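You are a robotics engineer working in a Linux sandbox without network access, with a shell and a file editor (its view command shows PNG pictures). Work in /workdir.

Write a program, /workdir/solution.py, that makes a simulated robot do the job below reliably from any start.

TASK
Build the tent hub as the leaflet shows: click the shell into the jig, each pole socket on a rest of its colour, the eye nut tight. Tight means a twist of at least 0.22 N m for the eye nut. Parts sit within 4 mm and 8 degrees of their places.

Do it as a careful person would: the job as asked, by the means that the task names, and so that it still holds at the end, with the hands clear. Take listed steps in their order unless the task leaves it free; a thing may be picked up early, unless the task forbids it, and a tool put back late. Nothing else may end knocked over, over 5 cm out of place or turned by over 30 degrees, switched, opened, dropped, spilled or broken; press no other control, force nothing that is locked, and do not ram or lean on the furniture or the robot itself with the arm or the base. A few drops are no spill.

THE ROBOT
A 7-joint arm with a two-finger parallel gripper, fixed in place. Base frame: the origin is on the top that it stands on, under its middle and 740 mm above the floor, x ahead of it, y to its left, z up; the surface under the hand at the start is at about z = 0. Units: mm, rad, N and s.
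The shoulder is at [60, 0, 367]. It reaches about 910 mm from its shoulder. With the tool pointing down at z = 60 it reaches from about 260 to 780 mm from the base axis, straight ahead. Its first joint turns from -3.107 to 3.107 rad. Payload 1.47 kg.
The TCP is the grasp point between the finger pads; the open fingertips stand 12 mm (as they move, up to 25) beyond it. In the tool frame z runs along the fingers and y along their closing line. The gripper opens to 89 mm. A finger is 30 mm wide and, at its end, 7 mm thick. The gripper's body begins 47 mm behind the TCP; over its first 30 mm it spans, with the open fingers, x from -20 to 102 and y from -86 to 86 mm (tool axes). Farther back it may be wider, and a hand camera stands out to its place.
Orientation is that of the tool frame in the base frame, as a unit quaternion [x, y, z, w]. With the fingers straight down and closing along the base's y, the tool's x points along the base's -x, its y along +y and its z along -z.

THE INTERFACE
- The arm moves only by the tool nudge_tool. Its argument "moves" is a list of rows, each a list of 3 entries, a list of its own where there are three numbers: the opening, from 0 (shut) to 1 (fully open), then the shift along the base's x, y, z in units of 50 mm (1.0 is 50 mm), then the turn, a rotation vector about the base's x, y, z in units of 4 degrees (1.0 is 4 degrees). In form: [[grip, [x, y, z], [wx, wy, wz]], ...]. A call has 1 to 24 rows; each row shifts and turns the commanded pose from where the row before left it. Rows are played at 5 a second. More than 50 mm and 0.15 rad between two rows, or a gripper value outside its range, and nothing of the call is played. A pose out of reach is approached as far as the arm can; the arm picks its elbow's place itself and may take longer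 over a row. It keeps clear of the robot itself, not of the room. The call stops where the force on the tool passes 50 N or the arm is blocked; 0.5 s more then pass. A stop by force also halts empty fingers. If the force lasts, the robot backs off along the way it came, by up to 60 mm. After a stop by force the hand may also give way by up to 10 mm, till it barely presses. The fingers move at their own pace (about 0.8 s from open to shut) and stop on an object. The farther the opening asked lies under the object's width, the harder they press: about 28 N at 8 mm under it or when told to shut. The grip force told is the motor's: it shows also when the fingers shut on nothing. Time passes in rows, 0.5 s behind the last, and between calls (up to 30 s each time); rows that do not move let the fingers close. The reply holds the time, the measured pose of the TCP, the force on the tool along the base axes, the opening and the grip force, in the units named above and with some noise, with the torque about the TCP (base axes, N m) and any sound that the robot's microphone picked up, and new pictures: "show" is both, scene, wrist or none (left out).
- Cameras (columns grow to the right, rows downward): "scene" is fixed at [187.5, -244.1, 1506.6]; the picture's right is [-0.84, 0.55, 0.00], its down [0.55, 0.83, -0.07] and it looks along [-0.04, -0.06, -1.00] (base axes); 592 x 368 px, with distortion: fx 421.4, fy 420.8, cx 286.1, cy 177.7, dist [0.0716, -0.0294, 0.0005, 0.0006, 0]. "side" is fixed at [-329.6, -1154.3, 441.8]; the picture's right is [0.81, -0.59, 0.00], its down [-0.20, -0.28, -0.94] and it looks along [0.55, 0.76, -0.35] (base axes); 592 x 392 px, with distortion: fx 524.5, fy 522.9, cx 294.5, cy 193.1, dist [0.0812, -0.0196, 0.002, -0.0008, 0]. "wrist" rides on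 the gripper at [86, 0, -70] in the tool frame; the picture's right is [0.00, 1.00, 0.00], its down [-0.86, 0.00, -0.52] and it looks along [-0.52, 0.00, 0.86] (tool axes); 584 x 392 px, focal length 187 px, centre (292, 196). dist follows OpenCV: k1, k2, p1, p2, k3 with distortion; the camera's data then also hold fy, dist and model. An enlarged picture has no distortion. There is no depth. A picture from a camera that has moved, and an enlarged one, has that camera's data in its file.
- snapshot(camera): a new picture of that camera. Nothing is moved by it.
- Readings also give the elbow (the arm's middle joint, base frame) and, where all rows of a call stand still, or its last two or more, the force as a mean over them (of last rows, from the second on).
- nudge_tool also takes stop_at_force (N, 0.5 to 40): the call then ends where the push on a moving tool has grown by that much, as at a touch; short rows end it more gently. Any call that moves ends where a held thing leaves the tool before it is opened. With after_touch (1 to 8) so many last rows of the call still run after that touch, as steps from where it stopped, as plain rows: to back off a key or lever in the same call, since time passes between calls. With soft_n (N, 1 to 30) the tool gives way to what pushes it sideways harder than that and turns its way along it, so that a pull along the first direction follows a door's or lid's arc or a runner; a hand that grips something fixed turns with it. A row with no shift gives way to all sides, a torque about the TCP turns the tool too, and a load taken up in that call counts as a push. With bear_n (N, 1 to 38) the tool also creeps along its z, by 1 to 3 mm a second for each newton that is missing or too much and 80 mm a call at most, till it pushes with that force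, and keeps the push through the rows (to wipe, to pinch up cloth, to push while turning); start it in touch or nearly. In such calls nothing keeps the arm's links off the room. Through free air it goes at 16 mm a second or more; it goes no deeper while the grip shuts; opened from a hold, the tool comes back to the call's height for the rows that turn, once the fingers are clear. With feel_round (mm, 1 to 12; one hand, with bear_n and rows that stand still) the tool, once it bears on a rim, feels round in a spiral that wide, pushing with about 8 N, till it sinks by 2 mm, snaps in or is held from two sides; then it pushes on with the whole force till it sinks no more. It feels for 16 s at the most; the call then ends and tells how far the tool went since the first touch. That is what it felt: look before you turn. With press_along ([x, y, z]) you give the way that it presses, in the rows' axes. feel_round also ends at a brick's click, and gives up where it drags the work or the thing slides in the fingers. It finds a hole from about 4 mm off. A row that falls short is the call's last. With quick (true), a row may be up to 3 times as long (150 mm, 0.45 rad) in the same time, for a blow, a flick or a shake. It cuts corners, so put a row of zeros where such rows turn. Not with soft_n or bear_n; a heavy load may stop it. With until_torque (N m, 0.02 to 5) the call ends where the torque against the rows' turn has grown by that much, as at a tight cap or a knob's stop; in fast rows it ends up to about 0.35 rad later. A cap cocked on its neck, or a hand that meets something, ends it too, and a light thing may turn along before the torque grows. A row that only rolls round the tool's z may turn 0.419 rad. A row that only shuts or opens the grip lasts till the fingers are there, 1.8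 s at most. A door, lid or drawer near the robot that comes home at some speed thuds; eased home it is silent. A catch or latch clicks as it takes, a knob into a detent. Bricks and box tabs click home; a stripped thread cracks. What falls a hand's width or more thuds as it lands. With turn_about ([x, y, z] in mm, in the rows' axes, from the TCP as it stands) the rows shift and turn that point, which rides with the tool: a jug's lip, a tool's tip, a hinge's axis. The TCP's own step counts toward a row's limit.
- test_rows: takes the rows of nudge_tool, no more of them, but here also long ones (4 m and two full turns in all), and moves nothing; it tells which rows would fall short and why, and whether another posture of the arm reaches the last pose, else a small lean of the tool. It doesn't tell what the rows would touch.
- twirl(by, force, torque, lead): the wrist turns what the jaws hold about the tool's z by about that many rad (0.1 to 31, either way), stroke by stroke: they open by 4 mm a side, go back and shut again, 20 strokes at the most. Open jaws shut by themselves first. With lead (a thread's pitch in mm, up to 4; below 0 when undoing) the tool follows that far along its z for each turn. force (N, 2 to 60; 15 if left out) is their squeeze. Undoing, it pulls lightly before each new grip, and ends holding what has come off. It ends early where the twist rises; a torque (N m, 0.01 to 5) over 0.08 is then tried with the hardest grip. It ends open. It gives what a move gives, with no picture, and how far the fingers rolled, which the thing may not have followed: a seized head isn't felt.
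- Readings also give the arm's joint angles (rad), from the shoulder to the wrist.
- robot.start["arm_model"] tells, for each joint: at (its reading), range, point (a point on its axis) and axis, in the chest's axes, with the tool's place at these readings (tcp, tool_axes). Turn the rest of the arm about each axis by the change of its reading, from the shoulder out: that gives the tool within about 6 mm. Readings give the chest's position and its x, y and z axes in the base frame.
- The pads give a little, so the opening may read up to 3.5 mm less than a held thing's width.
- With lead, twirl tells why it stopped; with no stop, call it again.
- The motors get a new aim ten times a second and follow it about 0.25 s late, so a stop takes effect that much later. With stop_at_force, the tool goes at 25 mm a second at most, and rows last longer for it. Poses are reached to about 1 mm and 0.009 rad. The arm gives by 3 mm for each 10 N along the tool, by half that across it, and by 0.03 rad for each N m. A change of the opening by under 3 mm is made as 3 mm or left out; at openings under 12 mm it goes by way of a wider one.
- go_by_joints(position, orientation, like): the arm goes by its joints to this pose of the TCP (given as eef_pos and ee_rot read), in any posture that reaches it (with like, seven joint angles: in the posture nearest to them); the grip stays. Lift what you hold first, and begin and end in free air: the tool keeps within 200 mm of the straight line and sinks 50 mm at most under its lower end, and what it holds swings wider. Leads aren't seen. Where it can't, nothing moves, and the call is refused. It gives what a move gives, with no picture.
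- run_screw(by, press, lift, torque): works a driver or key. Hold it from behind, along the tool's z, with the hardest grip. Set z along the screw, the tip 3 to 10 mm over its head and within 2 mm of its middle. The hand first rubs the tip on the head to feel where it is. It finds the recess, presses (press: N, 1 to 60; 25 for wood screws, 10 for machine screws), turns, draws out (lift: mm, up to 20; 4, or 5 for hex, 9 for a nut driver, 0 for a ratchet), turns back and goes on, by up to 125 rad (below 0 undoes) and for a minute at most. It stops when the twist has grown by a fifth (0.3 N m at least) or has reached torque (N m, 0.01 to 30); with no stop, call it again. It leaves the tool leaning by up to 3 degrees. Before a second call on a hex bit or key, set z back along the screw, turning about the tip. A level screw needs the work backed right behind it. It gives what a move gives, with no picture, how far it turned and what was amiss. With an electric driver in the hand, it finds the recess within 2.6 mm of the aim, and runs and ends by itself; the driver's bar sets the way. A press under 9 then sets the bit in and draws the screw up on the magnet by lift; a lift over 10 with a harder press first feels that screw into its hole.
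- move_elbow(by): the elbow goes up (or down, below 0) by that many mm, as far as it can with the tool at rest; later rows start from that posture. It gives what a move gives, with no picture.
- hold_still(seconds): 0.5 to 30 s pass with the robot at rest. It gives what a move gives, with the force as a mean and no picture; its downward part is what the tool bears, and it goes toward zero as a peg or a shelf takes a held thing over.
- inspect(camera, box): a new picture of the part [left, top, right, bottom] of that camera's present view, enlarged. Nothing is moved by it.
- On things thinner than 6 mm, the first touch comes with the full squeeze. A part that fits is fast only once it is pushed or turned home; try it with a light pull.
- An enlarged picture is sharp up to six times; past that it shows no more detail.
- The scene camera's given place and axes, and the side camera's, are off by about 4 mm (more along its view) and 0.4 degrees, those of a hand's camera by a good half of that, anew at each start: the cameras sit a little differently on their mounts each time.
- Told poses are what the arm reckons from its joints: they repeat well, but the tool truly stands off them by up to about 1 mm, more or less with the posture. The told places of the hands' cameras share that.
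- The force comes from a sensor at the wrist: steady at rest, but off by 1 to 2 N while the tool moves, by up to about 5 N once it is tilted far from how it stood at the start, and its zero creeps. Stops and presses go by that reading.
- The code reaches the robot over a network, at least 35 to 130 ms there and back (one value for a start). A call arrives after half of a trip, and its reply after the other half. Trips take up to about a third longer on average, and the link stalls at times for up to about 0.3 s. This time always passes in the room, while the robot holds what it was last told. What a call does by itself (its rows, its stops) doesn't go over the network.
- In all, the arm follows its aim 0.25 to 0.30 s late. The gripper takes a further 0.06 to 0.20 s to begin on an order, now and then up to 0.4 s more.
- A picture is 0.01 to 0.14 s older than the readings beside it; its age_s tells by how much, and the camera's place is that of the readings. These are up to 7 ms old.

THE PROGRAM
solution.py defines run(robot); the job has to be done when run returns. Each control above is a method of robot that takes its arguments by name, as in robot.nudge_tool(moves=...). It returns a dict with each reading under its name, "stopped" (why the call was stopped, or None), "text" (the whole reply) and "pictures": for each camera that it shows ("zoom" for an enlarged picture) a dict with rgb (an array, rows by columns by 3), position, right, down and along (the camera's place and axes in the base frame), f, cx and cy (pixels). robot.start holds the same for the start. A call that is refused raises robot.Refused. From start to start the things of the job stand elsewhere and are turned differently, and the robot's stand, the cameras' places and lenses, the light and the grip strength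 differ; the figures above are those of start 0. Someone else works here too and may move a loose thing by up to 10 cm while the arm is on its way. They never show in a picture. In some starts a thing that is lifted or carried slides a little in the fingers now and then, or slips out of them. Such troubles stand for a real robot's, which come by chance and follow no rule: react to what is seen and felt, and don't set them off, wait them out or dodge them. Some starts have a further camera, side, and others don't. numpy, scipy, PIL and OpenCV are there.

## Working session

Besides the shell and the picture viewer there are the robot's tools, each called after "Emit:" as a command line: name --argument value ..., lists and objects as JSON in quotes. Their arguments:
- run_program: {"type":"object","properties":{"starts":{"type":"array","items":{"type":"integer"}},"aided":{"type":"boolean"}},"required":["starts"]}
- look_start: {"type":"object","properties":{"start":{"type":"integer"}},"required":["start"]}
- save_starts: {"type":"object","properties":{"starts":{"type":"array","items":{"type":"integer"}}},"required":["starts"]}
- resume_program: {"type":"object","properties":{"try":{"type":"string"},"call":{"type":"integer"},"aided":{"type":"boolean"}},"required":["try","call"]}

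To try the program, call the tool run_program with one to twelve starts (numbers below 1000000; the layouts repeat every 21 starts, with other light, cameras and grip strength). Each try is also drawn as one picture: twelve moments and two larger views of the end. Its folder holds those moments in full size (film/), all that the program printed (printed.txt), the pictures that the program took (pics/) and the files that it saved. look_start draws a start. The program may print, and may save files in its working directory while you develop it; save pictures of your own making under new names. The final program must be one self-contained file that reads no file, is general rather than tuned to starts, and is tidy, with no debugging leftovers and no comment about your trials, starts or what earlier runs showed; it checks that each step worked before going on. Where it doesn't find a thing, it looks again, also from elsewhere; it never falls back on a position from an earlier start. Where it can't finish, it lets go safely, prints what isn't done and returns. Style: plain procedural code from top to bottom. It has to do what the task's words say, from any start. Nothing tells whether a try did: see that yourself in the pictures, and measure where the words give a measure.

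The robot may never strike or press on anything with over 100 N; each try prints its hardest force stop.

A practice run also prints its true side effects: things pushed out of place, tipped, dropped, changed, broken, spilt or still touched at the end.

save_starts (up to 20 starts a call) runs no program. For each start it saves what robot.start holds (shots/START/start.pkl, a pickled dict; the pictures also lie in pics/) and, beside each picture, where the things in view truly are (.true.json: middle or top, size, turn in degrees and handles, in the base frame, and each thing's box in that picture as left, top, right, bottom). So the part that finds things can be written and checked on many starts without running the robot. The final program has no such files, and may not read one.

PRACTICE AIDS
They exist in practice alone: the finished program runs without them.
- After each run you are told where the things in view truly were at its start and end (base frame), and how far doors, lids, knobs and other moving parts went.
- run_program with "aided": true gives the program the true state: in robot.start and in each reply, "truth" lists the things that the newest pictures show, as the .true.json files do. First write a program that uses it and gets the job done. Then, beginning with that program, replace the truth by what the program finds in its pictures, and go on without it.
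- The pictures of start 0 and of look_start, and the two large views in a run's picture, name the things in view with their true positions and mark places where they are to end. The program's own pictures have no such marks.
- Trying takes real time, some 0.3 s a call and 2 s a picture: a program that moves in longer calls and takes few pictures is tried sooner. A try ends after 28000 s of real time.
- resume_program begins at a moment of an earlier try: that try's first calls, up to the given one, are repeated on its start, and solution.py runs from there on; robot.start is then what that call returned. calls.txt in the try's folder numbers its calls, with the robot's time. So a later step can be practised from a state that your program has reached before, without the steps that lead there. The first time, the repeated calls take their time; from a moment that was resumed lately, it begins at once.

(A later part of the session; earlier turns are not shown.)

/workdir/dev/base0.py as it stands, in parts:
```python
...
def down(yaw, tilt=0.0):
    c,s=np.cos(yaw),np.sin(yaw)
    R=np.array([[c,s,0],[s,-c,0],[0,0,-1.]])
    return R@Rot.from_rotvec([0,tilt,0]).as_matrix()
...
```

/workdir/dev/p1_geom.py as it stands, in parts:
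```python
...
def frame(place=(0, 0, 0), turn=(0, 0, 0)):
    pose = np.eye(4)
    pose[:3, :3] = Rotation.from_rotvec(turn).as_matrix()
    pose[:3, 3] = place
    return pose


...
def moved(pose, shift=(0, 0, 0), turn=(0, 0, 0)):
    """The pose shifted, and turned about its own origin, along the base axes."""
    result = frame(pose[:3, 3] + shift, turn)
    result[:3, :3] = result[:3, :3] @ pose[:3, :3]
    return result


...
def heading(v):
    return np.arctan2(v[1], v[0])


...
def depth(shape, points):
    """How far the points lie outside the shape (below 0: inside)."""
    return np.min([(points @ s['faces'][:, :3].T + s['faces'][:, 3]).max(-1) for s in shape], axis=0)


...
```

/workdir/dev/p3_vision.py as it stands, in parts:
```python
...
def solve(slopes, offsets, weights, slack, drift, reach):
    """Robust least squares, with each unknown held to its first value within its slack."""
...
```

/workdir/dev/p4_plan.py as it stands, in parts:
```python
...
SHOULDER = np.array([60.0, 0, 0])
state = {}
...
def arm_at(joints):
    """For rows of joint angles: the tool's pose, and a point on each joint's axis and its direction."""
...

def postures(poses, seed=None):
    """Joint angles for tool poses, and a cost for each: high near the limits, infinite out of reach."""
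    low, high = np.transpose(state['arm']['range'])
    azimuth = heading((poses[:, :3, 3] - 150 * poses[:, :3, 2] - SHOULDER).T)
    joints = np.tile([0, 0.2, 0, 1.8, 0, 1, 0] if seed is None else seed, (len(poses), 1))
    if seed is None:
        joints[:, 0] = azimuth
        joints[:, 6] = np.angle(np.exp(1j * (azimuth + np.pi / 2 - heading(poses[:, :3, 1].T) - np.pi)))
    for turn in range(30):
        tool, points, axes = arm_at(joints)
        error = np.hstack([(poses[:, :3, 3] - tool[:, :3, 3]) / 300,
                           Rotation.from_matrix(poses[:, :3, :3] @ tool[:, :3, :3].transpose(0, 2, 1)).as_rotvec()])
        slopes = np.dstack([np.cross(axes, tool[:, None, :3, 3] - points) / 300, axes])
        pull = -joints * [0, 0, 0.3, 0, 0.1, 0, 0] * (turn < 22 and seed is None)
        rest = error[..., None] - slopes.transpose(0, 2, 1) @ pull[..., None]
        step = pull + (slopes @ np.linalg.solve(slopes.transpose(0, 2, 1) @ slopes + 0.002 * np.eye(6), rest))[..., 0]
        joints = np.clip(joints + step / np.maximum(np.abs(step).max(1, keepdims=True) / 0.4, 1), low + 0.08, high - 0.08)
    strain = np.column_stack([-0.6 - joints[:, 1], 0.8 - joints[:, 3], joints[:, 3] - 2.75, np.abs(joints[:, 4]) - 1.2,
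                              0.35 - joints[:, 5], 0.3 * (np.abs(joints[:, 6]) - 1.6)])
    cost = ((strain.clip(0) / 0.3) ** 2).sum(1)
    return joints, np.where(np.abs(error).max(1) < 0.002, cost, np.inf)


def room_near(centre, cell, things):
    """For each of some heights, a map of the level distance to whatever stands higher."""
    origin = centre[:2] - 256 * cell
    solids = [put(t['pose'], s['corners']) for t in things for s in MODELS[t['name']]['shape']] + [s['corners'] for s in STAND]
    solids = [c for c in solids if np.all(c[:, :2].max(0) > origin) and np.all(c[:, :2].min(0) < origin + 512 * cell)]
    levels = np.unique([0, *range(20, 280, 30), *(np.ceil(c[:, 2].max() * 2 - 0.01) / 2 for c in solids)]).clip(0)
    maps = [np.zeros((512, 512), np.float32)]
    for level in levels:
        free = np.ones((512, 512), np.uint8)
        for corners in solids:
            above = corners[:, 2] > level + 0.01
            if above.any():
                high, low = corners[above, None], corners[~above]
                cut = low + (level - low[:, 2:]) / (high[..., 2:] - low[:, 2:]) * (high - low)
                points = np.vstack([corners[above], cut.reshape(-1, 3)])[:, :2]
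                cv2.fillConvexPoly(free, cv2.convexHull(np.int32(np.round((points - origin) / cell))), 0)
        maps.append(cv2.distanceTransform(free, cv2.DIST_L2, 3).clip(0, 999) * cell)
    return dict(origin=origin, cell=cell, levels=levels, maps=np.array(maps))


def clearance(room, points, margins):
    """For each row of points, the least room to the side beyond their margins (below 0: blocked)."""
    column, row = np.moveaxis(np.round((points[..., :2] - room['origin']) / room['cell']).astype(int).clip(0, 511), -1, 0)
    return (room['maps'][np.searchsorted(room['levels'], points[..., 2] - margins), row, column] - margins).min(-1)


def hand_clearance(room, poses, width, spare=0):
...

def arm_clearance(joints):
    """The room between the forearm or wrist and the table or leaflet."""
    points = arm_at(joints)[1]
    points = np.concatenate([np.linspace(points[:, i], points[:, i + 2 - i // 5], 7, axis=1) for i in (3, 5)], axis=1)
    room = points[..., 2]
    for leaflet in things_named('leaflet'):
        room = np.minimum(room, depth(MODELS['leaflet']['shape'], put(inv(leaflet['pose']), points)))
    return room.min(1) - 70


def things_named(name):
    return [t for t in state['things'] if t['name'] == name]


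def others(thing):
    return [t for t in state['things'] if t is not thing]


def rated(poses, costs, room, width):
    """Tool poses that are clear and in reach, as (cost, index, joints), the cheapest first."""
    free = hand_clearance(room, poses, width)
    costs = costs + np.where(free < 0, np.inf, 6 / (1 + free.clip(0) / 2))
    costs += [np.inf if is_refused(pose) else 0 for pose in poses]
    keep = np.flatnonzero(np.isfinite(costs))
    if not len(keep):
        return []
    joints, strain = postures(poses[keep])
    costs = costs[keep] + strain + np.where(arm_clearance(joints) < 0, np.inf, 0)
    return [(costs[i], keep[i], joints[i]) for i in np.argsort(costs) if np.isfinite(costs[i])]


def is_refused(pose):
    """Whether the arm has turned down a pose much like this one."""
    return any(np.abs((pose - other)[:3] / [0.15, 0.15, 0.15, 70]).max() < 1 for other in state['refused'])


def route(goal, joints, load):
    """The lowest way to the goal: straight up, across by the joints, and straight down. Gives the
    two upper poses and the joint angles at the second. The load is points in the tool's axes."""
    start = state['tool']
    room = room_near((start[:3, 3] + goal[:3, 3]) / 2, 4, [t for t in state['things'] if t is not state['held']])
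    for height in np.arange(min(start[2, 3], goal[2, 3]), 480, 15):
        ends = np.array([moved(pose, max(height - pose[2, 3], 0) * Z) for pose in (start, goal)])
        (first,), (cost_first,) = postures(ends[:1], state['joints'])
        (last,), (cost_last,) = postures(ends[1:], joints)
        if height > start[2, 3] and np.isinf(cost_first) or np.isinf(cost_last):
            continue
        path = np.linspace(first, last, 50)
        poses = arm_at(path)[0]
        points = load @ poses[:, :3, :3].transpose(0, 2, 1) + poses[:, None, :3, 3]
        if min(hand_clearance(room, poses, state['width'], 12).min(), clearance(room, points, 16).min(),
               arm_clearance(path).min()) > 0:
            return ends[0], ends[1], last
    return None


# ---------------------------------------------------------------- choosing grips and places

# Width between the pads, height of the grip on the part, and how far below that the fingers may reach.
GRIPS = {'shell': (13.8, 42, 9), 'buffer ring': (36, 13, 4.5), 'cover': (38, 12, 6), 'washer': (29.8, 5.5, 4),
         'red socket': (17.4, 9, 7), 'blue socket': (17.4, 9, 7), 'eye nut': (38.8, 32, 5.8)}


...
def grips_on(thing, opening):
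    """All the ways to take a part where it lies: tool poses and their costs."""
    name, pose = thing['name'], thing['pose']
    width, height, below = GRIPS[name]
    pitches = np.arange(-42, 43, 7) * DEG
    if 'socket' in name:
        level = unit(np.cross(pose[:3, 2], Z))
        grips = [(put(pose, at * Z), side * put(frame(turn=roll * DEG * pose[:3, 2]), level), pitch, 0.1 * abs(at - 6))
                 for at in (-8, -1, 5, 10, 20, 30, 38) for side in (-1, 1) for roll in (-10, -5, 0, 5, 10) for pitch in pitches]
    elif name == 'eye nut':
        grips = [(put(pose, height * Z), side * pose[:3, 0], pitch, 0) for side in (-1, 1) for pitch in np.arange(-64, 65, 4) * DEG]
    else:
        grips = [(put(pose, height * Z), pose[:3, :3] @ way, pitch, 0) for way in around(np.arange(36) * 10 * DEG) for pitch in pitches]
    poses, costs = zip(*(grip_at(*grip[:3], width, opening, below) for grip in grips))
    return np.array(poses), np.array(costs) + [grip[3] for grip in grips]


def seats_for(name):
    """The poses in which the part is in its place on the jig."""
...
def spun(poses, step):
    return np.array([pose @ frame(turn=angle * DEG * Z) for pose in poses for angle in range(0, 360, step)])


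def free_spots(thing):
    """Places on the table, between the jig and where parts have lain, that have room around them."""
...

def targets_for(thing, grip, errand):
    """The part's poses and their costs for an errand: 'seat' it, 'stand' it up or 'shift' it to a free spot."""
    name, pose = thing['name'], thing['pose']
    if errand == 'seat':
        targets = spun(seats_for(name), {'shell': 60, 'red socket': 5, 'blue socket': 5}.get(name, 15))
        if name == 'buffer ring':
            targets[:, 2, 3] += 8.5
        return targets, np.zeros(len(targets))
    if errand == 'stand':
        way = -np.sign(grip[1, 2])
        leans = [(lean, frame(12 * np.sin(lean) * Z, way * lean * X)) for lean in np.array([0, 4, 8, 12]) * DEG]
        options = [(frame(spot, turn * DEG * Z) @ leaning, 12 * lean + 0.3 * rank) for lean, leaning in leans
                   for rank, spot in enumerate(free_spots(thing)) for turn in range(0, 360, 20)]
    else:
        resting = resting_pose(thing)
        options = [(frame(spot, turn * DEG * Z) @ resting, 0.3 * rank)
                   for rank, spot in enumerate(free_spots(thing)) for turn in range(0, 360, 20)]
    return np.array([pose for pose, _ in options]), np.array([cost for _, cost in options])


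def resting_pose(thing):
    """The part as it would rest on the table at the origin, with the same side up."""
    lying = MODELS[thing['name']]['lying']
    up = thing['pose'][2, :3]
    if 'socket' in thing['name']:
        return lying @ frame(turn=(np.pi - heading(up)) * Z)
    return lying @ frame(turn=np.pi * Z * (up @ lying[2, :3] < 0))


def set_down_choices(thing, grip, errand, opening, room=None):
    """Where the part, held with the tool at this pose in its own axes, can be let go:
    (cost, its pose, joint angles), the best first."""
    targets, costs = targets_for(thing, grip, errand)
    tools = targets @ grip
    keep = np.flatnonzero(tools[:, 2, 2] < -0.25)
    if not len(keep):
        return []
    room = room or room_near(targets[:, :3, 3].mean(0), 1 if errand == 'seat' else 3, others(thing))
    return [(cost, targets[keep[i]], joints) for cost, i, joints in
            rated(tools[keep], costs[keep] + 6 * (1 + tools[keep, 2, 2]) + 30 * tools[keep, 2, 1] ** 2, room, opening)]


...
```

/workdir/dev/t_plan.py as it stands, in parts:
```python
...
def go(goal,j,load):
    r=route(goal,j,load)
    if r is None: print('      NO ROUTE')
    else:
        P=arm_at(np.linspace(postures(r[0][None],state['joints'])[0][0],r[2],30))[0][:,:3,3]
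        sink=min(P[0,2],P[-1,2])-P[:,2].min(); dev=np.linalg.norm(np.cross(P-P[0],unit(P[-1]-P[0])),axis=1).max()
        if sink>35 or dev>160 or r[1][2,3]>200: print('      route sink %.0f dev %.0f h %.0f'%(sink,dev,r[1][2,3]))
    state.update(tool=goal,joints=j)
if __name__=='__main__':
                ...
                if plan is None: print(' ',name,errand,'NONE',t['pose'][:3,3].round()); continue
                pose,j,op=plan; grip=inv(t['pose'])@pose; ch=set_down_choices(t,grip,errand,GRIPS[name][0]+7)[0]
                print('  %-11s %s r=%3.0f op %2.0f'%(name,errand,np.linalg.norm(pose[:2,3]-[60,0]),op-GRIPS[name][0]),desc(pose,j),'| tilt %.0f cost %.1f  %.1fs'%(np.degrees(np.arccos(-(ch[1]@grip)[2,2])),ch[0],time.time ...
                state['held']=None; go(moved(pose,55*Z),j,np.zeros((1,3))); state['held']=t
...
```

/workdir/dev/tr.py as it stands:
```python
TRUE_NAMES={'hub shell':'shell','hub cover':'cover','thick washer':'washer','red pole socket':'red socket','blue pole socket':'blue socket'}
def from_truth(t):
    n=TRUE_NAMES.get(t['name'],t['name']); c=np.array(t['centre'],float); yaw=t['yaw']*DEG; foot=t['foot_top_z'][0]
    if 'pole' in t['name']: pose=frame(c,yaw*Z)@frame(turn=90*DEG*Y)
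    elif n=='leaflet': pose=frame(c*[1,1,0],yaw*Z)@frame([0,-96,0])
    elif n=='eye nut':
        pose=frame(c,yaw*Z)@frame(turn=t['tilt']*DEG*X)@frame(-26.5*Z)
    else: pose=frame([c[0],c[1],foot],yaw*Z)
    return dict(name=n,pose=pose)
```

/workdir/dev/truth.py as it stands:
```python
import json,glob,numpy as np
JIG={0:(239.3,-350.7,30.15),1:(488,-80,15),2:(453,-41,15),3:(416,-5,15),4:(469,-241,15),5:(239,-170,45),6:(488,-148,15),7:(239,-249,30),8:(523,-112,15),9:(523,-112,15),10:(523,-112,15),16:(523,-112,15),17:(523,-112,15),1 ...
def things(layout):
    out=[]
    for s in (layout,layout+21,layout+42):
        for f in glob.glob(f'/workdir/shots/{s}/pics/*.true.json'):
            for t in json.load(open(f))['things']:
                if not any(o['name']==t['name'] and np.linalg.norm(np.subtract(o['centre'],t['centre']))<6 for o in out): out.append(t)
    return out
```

```bash
cd /workdir; python3 - <<'EOF'
s=open('dev/p4_plan.py').read()
def rep(a,b,new):
    global s
    i=s.index(a); j=s.index(b,i); s=s[:i]+new+s[j:]
rep("def postures(","def room_near(",'''def postures(poses, seeds=None):
    """Joint angles for tool poses, and a cost for each: high near the limits, infinite out of reach."""
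    low, high = np.transpose(state['arm']['range'])
    joints = np.zeros((len(poses), 7)) + ([0, 0.4, 0, 2.1, 0, 0.6, 0] if seeds is None else seeds)
    if seeds is None:
        joints[:, 0] = heading((poses[:, :3, 3] - 200 * poses[:, :3, 2] - SHOULDER).T)
        joints[:, 6] = np.angle(np.exp(1j * (joints[:, 0] - heading(poses[:, :3, 1].T) - np.pi / 2)))
    for turn in range(30):
        tool, points, axes = arm_at(joints)
        error = np.hstack([(poses[:, :3, 3] - tool[:, :3, 3]) / 300,
                           Rotation.from_matrix(poses[:, :3, :3] @ tool[:, :3, :3].transpose(0, 2, 1)).as_rotvec()])
        slopes = np.dstack([np.cross(axes, tool[:, None, :3, 3] - points) / 300, axes])
        square = slopes.transpose(0, 2, 1) @ slopes
        pull = -joints * [0, 0, 0.2, 0, 0.2, 0, 0] * (turn < 20 and seeds is None)
        rest = error[..., None] - slopes.transpose(0, 2, 1) @ pull[..., None]
        step = pull + (slopes @ np.linalg.solve(square + 0.002 * np.eye(6), rest))[..., 0]
        joints = np.clip(joints + step / np.maximum(np.abs(step).max(1, keepdims=True) / 0.4, 1), low + 0.08, high - 0.08)
    strain = np.column_stack([-0.6 - joints[:, 1], 0.9 - joints[:, 3], joints[:, 3] - 2.75, np.abs(joints[:, 4]) - 1,
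                              np.abs(joints[:, 2]) - 0.7, 0.3 * (np.abs(joints[:, 6]) - 1.6),
                              8 * (0.1 - np.linalg.eigvalsh(square)[:, 0].clip(0) ** 0.5)])
    return joints, np.where(np.abs(error).max(1) < 0.002, ((strain.clip(0) / 0.3) ** 2).sum(1), np.inf)


''')
rep("def arm_clearance(","def things_named(",'''def arm_clearance(joints):
    """The room between the forearm or wrist and the table, the leaflet or what stands on the jig."""
    points = arm_at(joints)[1]
    points = np.concatenate([np.linspace(points[:, a], points[:, b], 7, axis=1) for a, b in ((3, 5), (5, 6))], axis=1)
    room = points[..., 2] - 25
    for thing in state['things']:
        if thing['name'] in ('leaflet', 'shell'):
            room = np.minimum(room, depth(MODELS[thing['name']]['shape'], put(inv(thing['pose']), points)))
    return room.min(1) - 70


''')
rep("def route(","# ---------------------------------------------------------------- choosing",'''def route(goal, joints, load):
    """The lowest way to the goal: straight up, across in legs that the joints run, and straight down.
    Gives the upper poses with their joint angles. The load is points in the tool's axes."""
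    start = state['tool']
    room = room_near((start[:3, 3] + goal[:3, 3]) / 2, 4, others(state['held']))
    for height in np.arange(min(start[2, 3], goal[2, 3]), 480, 15):
        ends = np.array([moved(pose, max(height - pose[2, 3], 0) * Z) for pose in (start, goal)])
        angles, costs = postures(ends, [state['joints'], joints])
        if np.isinf(costs[1]) or np.isinf(costs[0]) and height > start[2, 3]:
            continue
        bow = np.abs(arm_at(angles.mean(0)[None])[0][0] - ends.mean(0))[:3, 3] @ [0.15, 0.15, 1]
        angles = np.linspace(*angles, int(np.sqrt(bow / 35)) + 2)
        poses = arm_at(angles)[0]
        poses[:, 2, 3] = np.linspace(*ends[:, 2, 3], len(poses))
        poses[[0, -1]] = ends
        angles, costs = postures(poses, angles)
        path = np.vstack([np.linspace(a, b, 40) for a, b in zip(angles, angles[1:])])
        tools = arm_at(path)[0]
        points = load @ tools[:, :3, :3].transpose(0, 2, 1) + tools[:, None, :3, 3]
        if np.isfinite(costs[1:]).all() and min(hand_clearance(room, tools, state['width'], 12).min(),
                                                clearance(room, points, 16).min(), arm_clearance(path).min()) > 0:
            return list(zip(poses, angles))
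    return None


''')
s=s.replace("for at in (-8, -1, 5, 10, 20, 30, 38)","for at in (-8, -1, 5, 10, 22, 34, 45)")
rep("def targets_for(","def resting_pose(",'''def targets_for(thing, errand):
    """The part's poses for an errand, their costs and the room around them. The errand is to 'seat' it,
    to 'stand' it up on the table or to 'shift' it to a free spot."""
    name = thing['name']
    if errand == 'seat':
        poses = spun(seats_for(name), {'shell': 60, 'red socket': 5, 'blue socket': 5}.get(name, 15))
        poses[:, 2, 3] += 8.5 * (name == 'buffer ring')
        return poses, np.zeros(len(poses)), room_near(poses[:, :3, 3].mean(0), 1, others(thing))
    attitudes = [(resting_pose(thing), 0)]
    if errand == 'stand':
        attitudes = [(frame(12 * abs(np.sin(lean)) * Z, lean * X), 12 * abs(lean)) for lean in np.arange(-12, 13, 6) * DEG]
    poses, costs = map(np.array, zip(*[(frame(spot, turn * DEG * Z) @ attitude, cost + 0.3 * rank)
                                       for rank, spot in enumerate(free_spots(thing))
                                       for attitude, cost in attitudes for turn in range(0, 360, 20)]))
    return poses, costs, room_near(poses[:, :3, 3].mean(0), 2.5, others(thing))


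''')
i=s.index("def set_down_choices(")
s=s[:i]+'''def set_down_choices(name, grip, targets):
    """Where the part, held with the tool at this pose in its own axes, can be let go:
    (cost, its pose, joint angles), the best first."""
    poses, costs, room = targets
    tools = poses @ grip
    keep = np.flatnonzero((tools[:, 2, 2] < -0.3) & (np.abs(tools[:, 2, 1]) < 0.35))
    costs = costs + 6 * (1 + tools[:, 2, 2]) + 30 * tools[:, 2, 1] ** 2
    return [(cost, poses[keep[i]], joints) for cost, i, joints in rated(tools[keep], costs[keep], room, GRIPS[name][0] + 7)]


def plan_pick(thing, errand):
    """The best grip on the part with which the errand can be done: (tool pose, joint angles, opening), or None."""
    name, picks = thing['name'], []
    room, targets = room_near(thing['pose'][:3, 3], 1, others(thing)), targets_for(thing, errand)
    for extra, penalty in ((13, 0), (6, 2)):
        opening = GRIPS[name][0] + extra
        poses, costs = grips_on(thing, opening)
        picks += [(cost + penalty, poses[i], joints, opening) for cost, i, joints in rated(poses, costs, room, opening)]
    best, tried = (np.inf,), []
    for cost, pose, joints, opening in sorted(picks, key=lambda pick: pick[0]):
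        grip = inv(thing['pose']) @ pose
        kind = grip[:3, 1:].ravel() if name == 'eye nut' else grip[2, [0, 2, 3]]
        if cost + 0.5 > best[0]:
            break
        if not any(np.abs(kind - other).max() < 0.03 for other in tried):
            tried.append(kind)
            choices = set_down_choices(name, grip, targets)
            if choices and cost + 0.5 * choices[0][0] < best[0]:
                best = (cost + 0.5 * choices[0][0], pose, joints, opening)
    return best[1:] or None
'''
s=s.replace("""    costs += [np.inf if is_refused(pose) else 0 for pose in poses]
""","""    for refused in state['refused']:
        costs[np.abs((poses - refused)[:, :3] / [0.15, 0.15, 0.15, 70]).max((1, 2)) < 1] = np.inf
""")
rep("def is_refused(","def route(","")
s=s.replace("""    return (room['maps'][np.searchsorted(room['levels'], points[..., 2] - margins), row, column] - margins).min(-1)""","""    return (room['maps'][np.searchsorted(room['levels'], points[..., 2] - margins), row, column] - margins).min(-1)""")
open('dev/p4_plan.py','w').write(s)
t=open('dev/t_plan.py').read()
t=t.replace("ch=set_down_choices(t,grip,errand,GRIPS[name][0]+7)[0]","ch=set_down_choices(name,grip,targets_for(t,errand))[0]")
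i=t.index("        P=arm_at"); j=t.index("    state.update(tool=goal")
t=t[:i]+"        if len(r)>3 or r[-1][0][2,3]>220: print('      route legs %d h %.0f'%(len(r)-1,r[-1][0][2,3]))\n"+t[j:]
t=t.replace("np.degrees(np.arccos(-(ch[1]@grip)[2,2])),ch[0]","np.degrees(np.arccos(-(ch[1]@grip)[2,2])),ch[0]")
open('dev/t_plan.py','w').write(t)
EOF
(python3 dev/t_plan.py 0 1 2 3 4 5 6 7 8 9 > /tmp/a.txt 2>&1 &  python3 dev/t_plan.py 10 11 12 13 14 15 16 17 18 19 > /tmp/b.txt 2>&1; wait); cat /tmp/a.txt /tmp/b.txt | awk '/LAYOUT|NONE|ROUTE|route|shift|stand|rror|File/ || ($0 ~ /op  6/) || ($0 ~ /op 13 tilt (2[5-9]|[3-9][0-9])/)'
```

```text
LAYOUT 0
  red socket seat NONE [ 221. -213.    9.]
  red socket  shift r=247 op  6 tilt 35 roll  -0 j [-0.33  0.47 -0.39  2.63 -0.48  0.57 -0.33] | tilt 35 cost 1.3  0.8s
  blue socket seat r=247 op 13 tilt 28 roll   0 j [-0.33  0.38 -0.22  2.64 -0.31  0.58 -0.25] | tilt 28 cost 2.0  0.8s
      route legs 1 h 232
  blue socket seat r=202 op 13 tilt 42 roll   5 j [ 1.19  0.44 -0.45  2.76 -0.68  0.6  -0.07] | tilt 42 cost 2.4  0.6s
      route legs 2 h 231
  eye nut stand NONE [ 370. -545.   15.]
  eye nut     shift r=604 op 13 tilt  0 roll   0 j [-1.02  0.91 -0.    1.6  -0.    0.63  0.76] | tilt 0 cost 0.1  0.5s
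  eye nut     stand r=526 op 13 tilt 48 roll   0 j [-0.46  1.24 -0.85  2.29  0.15 -0.33  1.35] | tilt 44 cost 4.3  1.1s
      route legs 3 h 90
LAYOUT 1
  blue socket seat r=273 op 13 tilt 28 roll  -0 j [ 0.69  0.44 -0.05  2.49 -0.07  0.7  -0.08] | tilt 28 cost 2.9  0.8s
  washer      seat r=806 op 13 tilt 35 roll   0 j [-0.35  1.41  0.11  0.9   0.04  0.23 -0.25] | tilt 35 cost 1.9  0.5s
  eye nut     stand r=687 op 13 tilt 56 roll   0 j [-1.07  1.32  0.52  1.71 -0.38 -0.58 -0.5 ] | tilt 42 cost 2.9  1.1s
LAYOUT 2
  cover       seat r=795 op 13 tilt 28 roll   0 j [-0.39  1.37  0.    0.88  0.    0.4  -0.01] | tilt 28 cost 1.4  0.5s
      route legs 3 h 360
  eye nut     stand r=562 op 13 tilt 56 roll   0 j [ 0.5   1.38 -0.8   2.2   0.35 -0.56  1.12] | tilt 42 cost 2.9  1.2s
      route legs 3 h 98
LAYOUT 3
  blue socket seat r=251 op 13 tilt 28 roll   5 j [0.03 0.37 0.38 2.7  0.52 0.49 0.53] | tilt 28 cost 1.9  0.6s
  eye nut stand NONE [ 333. -247.   15.]
  eye nut     shift r=361 op 13 tilt  0 roll   0 j [-0.65  0.46  0.    2.59  0.    0.09  1.37] | tilt 0 cost 0.1  0.5s
  eye nut     stand r=500 op 13 tilt 56 roll   0 j [ 0.8   1.45 -0.9   2.37  0.17 -0.37  1.59] | tilt 42 cost 2.9  1.2s
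      route legs 3 h 98
LAYOUT 4
  red socket seat NONE [ 571. -327.    9.]
  red socket  shift r=613 op  6 tilt  0 roll   0 j [-0.64  0.94  0.    1.55  0.    0.65  1.4 ] | tilt 0 cost 0.1  0.7s
  eye nut stand NONE [ 329. -168.   15.]
  eye nut shift NONE [ 329. -168.   15.]
  eye nut stand NONE [ 329. -168.   15.]
LAYOUT 5
  red socket  seat r=125 op 13 tilt 28 roll   0 j [ 0.32  0.28 -0.17  2.97 -0.16  0.37 -0.06] | tilt 31 cost 8.6  1.0s
      route legs 1 h 462
  red socket  seat r=287 op  6 tilt 28 roll   5 j [ 1.33  0.71 -0.59  2.99  0.19 -0.61 -1.8 ] | tilt 28 cost 2.0  0.8s
      route legs 3 h 396
      route legs 3 h 381
  blue socket seat r=353 op  6 tilt  5 roll  -5 j [ 0.16  0.41  0.14  2.59  0.08  0.19 -0.69] | tilt 5 cost 1.9  0.7s
  eye nut     stand r=455 op 13 tilt 60 roll   0 j [-2.22  1.04  0.53  1.86  0.51  0.97 -2.5 ] | tilt 44 cost 1.7  1.3s
LAYOUT 6
  red socket  seat r=211 op 13 tilt 28 roll   0 j [ 0.66  0.34 -0.09  2.71 -0.13  0.58 -0.09] | tilt 28 cost 1.9  0.7s
  red socket  seat r=271 op 13 tilt 28 roll   0 j [ 0.44  0.41 -0.22  2.56 -0.29  0.61 -0.29] | tilt 28 cost 2.3  0.7s
  cover       seat r=825 op 13 tilt 42 roll   0 j [-0.62  1.5   0.02  0.8   0.01  0.11 -0.04] | tilt 42 cost 2.3  0.4s
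  eye nut     stand r=528 op 13 tilt 40 roll  -0 j [-0.99  1.2   0.15  1.08  0.17  1.49  0.42] | tilt 64 cost 4.1  1.0s
      route legs 3 h 81
LAYOUT 7
  eye nut     stand r=583 op 13 tilt 60 roll   0 j [-2.01  1.46  0.41  0.84  0.42  1.52 -2.31] | tilt 44 cost 1.8  1.2s
LAYOUT 8
  blue socket seat r=271 op 13 tilt 28 roll   0 j [ 0.6   0.43 -0.1   2.51 -0.15  0.68 -0.16] | tilt 28 cost 2.0  0.8s
  cover       seat r=821 op 13 tilt 42 roll   0 j [-0.27  1.47 -0.06  0.86 -0.02  0.09  0.11] | tilt 42 cost 2.3  0.5s
  eye nut     stand r=682 op 13 tilt 52 roll   0 j [-0.59  1.15  0.07  1.76 -0.07 -0.68 -0.06] | tilt 40 cost 4.0  0.8s
LAYOUT 9
  blue socket seat NONE [423. -23.   9.]
  blue socket shift NONE [423. -23.   9.]
  blue socket seat NONE [423. -23.   9.]
  blue socket seat r=271 op 13 tilt 28 roll   0 j [ 0.6   0.43 -0.1   2.51 -0.15  0.68 -0.16] | tilt 28 cost 1.9  0.8s
  eye nut stand NONE [715. -63.  15.]
  eye nut     shift r=674 op 13 tilt  0 roll  -0 j [-0.13  1.15 -0.    1.14 -0.    0.86  0.98] | tilt 0 cost 0.1  0.4s
  eye nut     stand r=448 op 13 tilt 40 roll  -0 j [0.6  0.98 0.03 1.48 0.04 1.37 0.09] | tilt 64 cost 4.1  0.8s
      route legs 3 h 111
LAYOUT 10
  red socket  seat r=177 op  6 tilt 35 roll   0 j [ 0.9   0.36 -0.12  2.72 -0.18  0.66 -0.09] | tilt 35 cost 2.5  0.7s
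  blue socket seat r=172 op  6 tilt 43 roll -10 j [ 0.84  0.45 -0.01  2.59 -0.02  0.85 -0.26] | tilt 42 cost 2.8  0.5s
  blue socket seat r=200 op 13 tilt 28 roll   0 j [ 0.81  0.32 -0.2   2.77 -0.29  0.52 -0.16] | tilt 28 cost 2.0  0.7s
  eye nut     stand r=795 op 13 tilt 40 roll  -0 j [ 0.02  1.4  -0.43  1.   -0.16  0.21 -2.25] | tilt 64 cost 3.8  0.9s
      route legs 4 h 96
LAYOUT 11
  blue socket seat r=255 op 13 tilt 28 roll   0 j [ 0.71  0.41 -0.05  2.55 -0.07  0.67 -0.06] | tilt 28 cost 1.9  0.7s
  eye nut     stand r=398 op 13 tilt 40 roll  -0 j [-0.55  0.85 -0.04  1.75 -0.06  1.23 -0.09] | tilt 64 cost 3.8  0.9s
      route legs 3 h 111
LAYOUT 12
  buffer ring seat r=826 op 13 tilt 42 roll   0 j [-0.49  1.5   0.07  0.79  0.02  0.12 -0.13] | tilt 42 cost 2.7  0.4s
  blue socket seat r=182 op 13 tilt 35 roll   0 j [-1.01  0.35  0.43  2.85  0.67  0.49  0.17] | tilt 35 cost 2.2  0.7s
  blue socket seat r=265 op  6 tilt  0 roll  -0 j [-0.41  0.36  0.    2.9  -0.   -0.12  1.13] | tilt 0 cost 1.4  0.7s
  eye nut     stand r=621 op 13 tilt 56 roll   0 j [-0.56  1.14 -0.15  1.98  0.21 -0.92  0.16] | tilt 42 cost 2.9  0.8s
LAYOUT 13
  red socket  seat r=364 op 13 tilt 35 roll  -5 j [0.5  0.62 0.27 2.21 0.35 0.83 0.31] | tilt 35 cost 3.2  0.6s
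  eye nut stand NONE [591. 353.  15.]
  eye nut shift NONE [591. 353.  15.]
  eye nut stand NONE [591. 353.  15.]
LAYOUT 14
  red socket  seat r=183 op 13 tilt 35 roll   0 j [ 0.62  0.37 -0.06  2.69 -0.1   0.69 -0.05] | tilt 35 cost 3.1  0.7s
      NO ROUTE
  blue socket seat r=267 op 13 tilt 28 roll  -0 j [ 1.82  0.42 -0.23  2.57 -0.29  0.59 -0.29] | tilt 28 cost 2.4  0.6s
      route legs 1 h 247
  eye nut stand NONE [ 864. -209.   15.]
  eye nut shift NONE [ 864. -209.   15.]
  eye nut stand NONE [ 864. -209.   15.]
LAYOUT 15
  blue socket seat r=360 op  6 tilt  0 roll   0 j [-0.41  0.45  0.    2.6  -0.    0.09  0.02] | tilt 0 cost 1.4  0.9s
  eye nut     stand r=776 op 13 tilt 60 roll   0 j [-1.6   1.59  0.76  0.83  0.5   0.61 -1.86] | tilt 44 cost 1.7  0.8s
      route legs 3 h 352
LAYOUT 16
  blue socket seat r=336 op 13 tilt 28 roll   0 j [ 0.4   0.52 -0.19  2.34 -0.25  0.72 -0.35] | tilt 28 cost 1.9  0.9s
  washer      seat r=805 op 13 tilt 35 roll   0 j [-0.58  1.4   0.07  0.92  0.03  0.21 -0.16] | tilt 35 cost 1.9  0.5s
  eye nut stand NONE [ 643. -388.   15.]
  eye nut     shift r=701 op 13 tilt  0 roll   0 j [-0.54  1.29  0.    0.86  0.    0.99  1.62] | tilt 0 cost 0.1  0.5s
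  eye nut     stand r=493 op 13 tilt 60 roll   0 j [-1.56  1.11  0.53  1.71  0.5   1.02 -2.44] | tilt 44 cost 1.8  1.3s
LAYOUT 17
  buffer ring seat r=792 op 13 tilt 28 roll   0 j [-0.46  1.35  0.02  0.93  0.01  0.38 -0.05] | tilt 28 cost 2.0  0.5s
  red socket  seat r=207 op 13 tilt 28 roll   0 j [ 0.87  0.32 -0.2   2.75 -0.29  0.53 -0.17] | tilt 28 cost 1.9  0.7s
  red socket  seat r=243 op 13 tilt 35 roll   0 j [-0.95  0.42  0.57  2.76  0.9   0.43  0.27] | tilt 35 cost 2.6  0.9s
  blue socket seat r=327 op 13 tilt 28 roll   0 j [ 0.6   0.49 -0.31  2.44 -0.37  0.6  -0.47] | tilt 28 cost 1.9  1.0s
  blue socket seat r=326 op 13 tilt 35 roll  -5 j [-1.68  0.8   0.89  2.72  0.26  0.02  0.91] | tilt 35 cost 4.4  1.1s
  cover       seat r=798 op 13 tilt 28 roll   0 j [-0.28  1.39 -0.03  0.84 -0.02  0.42  0.1 ] | tilt 28 cost 1.4  0.5s
  eye nut stand NONE [ 375. -257.   15.]
  eye nut     shift r=401 op 13 tilt  0 roll   0 j [-0.61  0.51 -0.    2.45 -0.    0.17  1.43] | tilt 0 cost 0.1  0.5s
  eye nut     stand r=464 op 13 tilt 36 roll  -0 j [ 0.28  0.92 -0.8   2.31 -0.18  0.13 -1.33] | tilt 62 cost 4.7  1.1s
LAYOUT 18
  red socket  seat r=309 op 13 tilt 28 roll   0 j [1.73 0.49 0.1  2.38 0.13 0.75 0.18] | tilt 28 cost 2.0  0.7s
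  blue socket seat NONE [167. 244.   9.]
  blue socket shift NONE [167. 244.   9.]
  blue socket seat NONE [167. 244.   9.]
  blue socket seat r=164 op 13 tilt 35 roll   0 j [-0.24  0.38  0.26  2.8   0.32  0.55  0.14] | tilt 35 cost 2.5  0.8s
  eye nut     stand r=644 op 13 tilt 56 roll   0 j [ 0.72  1.19 -0.29  1.88  0.33 -0.8   0.27] | tilt 42 cost 2.9  0.9s
LAYOUT 19
  red socket  seat r=158 op  6 tilt 43 roll  10 j [-1.04  0.46  0.17  2.68  0.23  0.74  0.36] | tilt 42 cost 2.6  0.8s
  blue socket seat r=125 op 13 tilt 28 roll   5 j [-0.59  0.28  0.29  2.99  0.29  0.36  0.28] | tilt 28 cost 1.8  0.6s
      route legs 1 h 373
      route legs 1 h 448
  eye nut     stand r=484 op 13 tilt 40 roll  -0 j [-1.21  0.97  0.22  1.56  0.26  1.2   0.53] | tilt 64 cost 4.0  1.3s
      route legs 3 h 81
```

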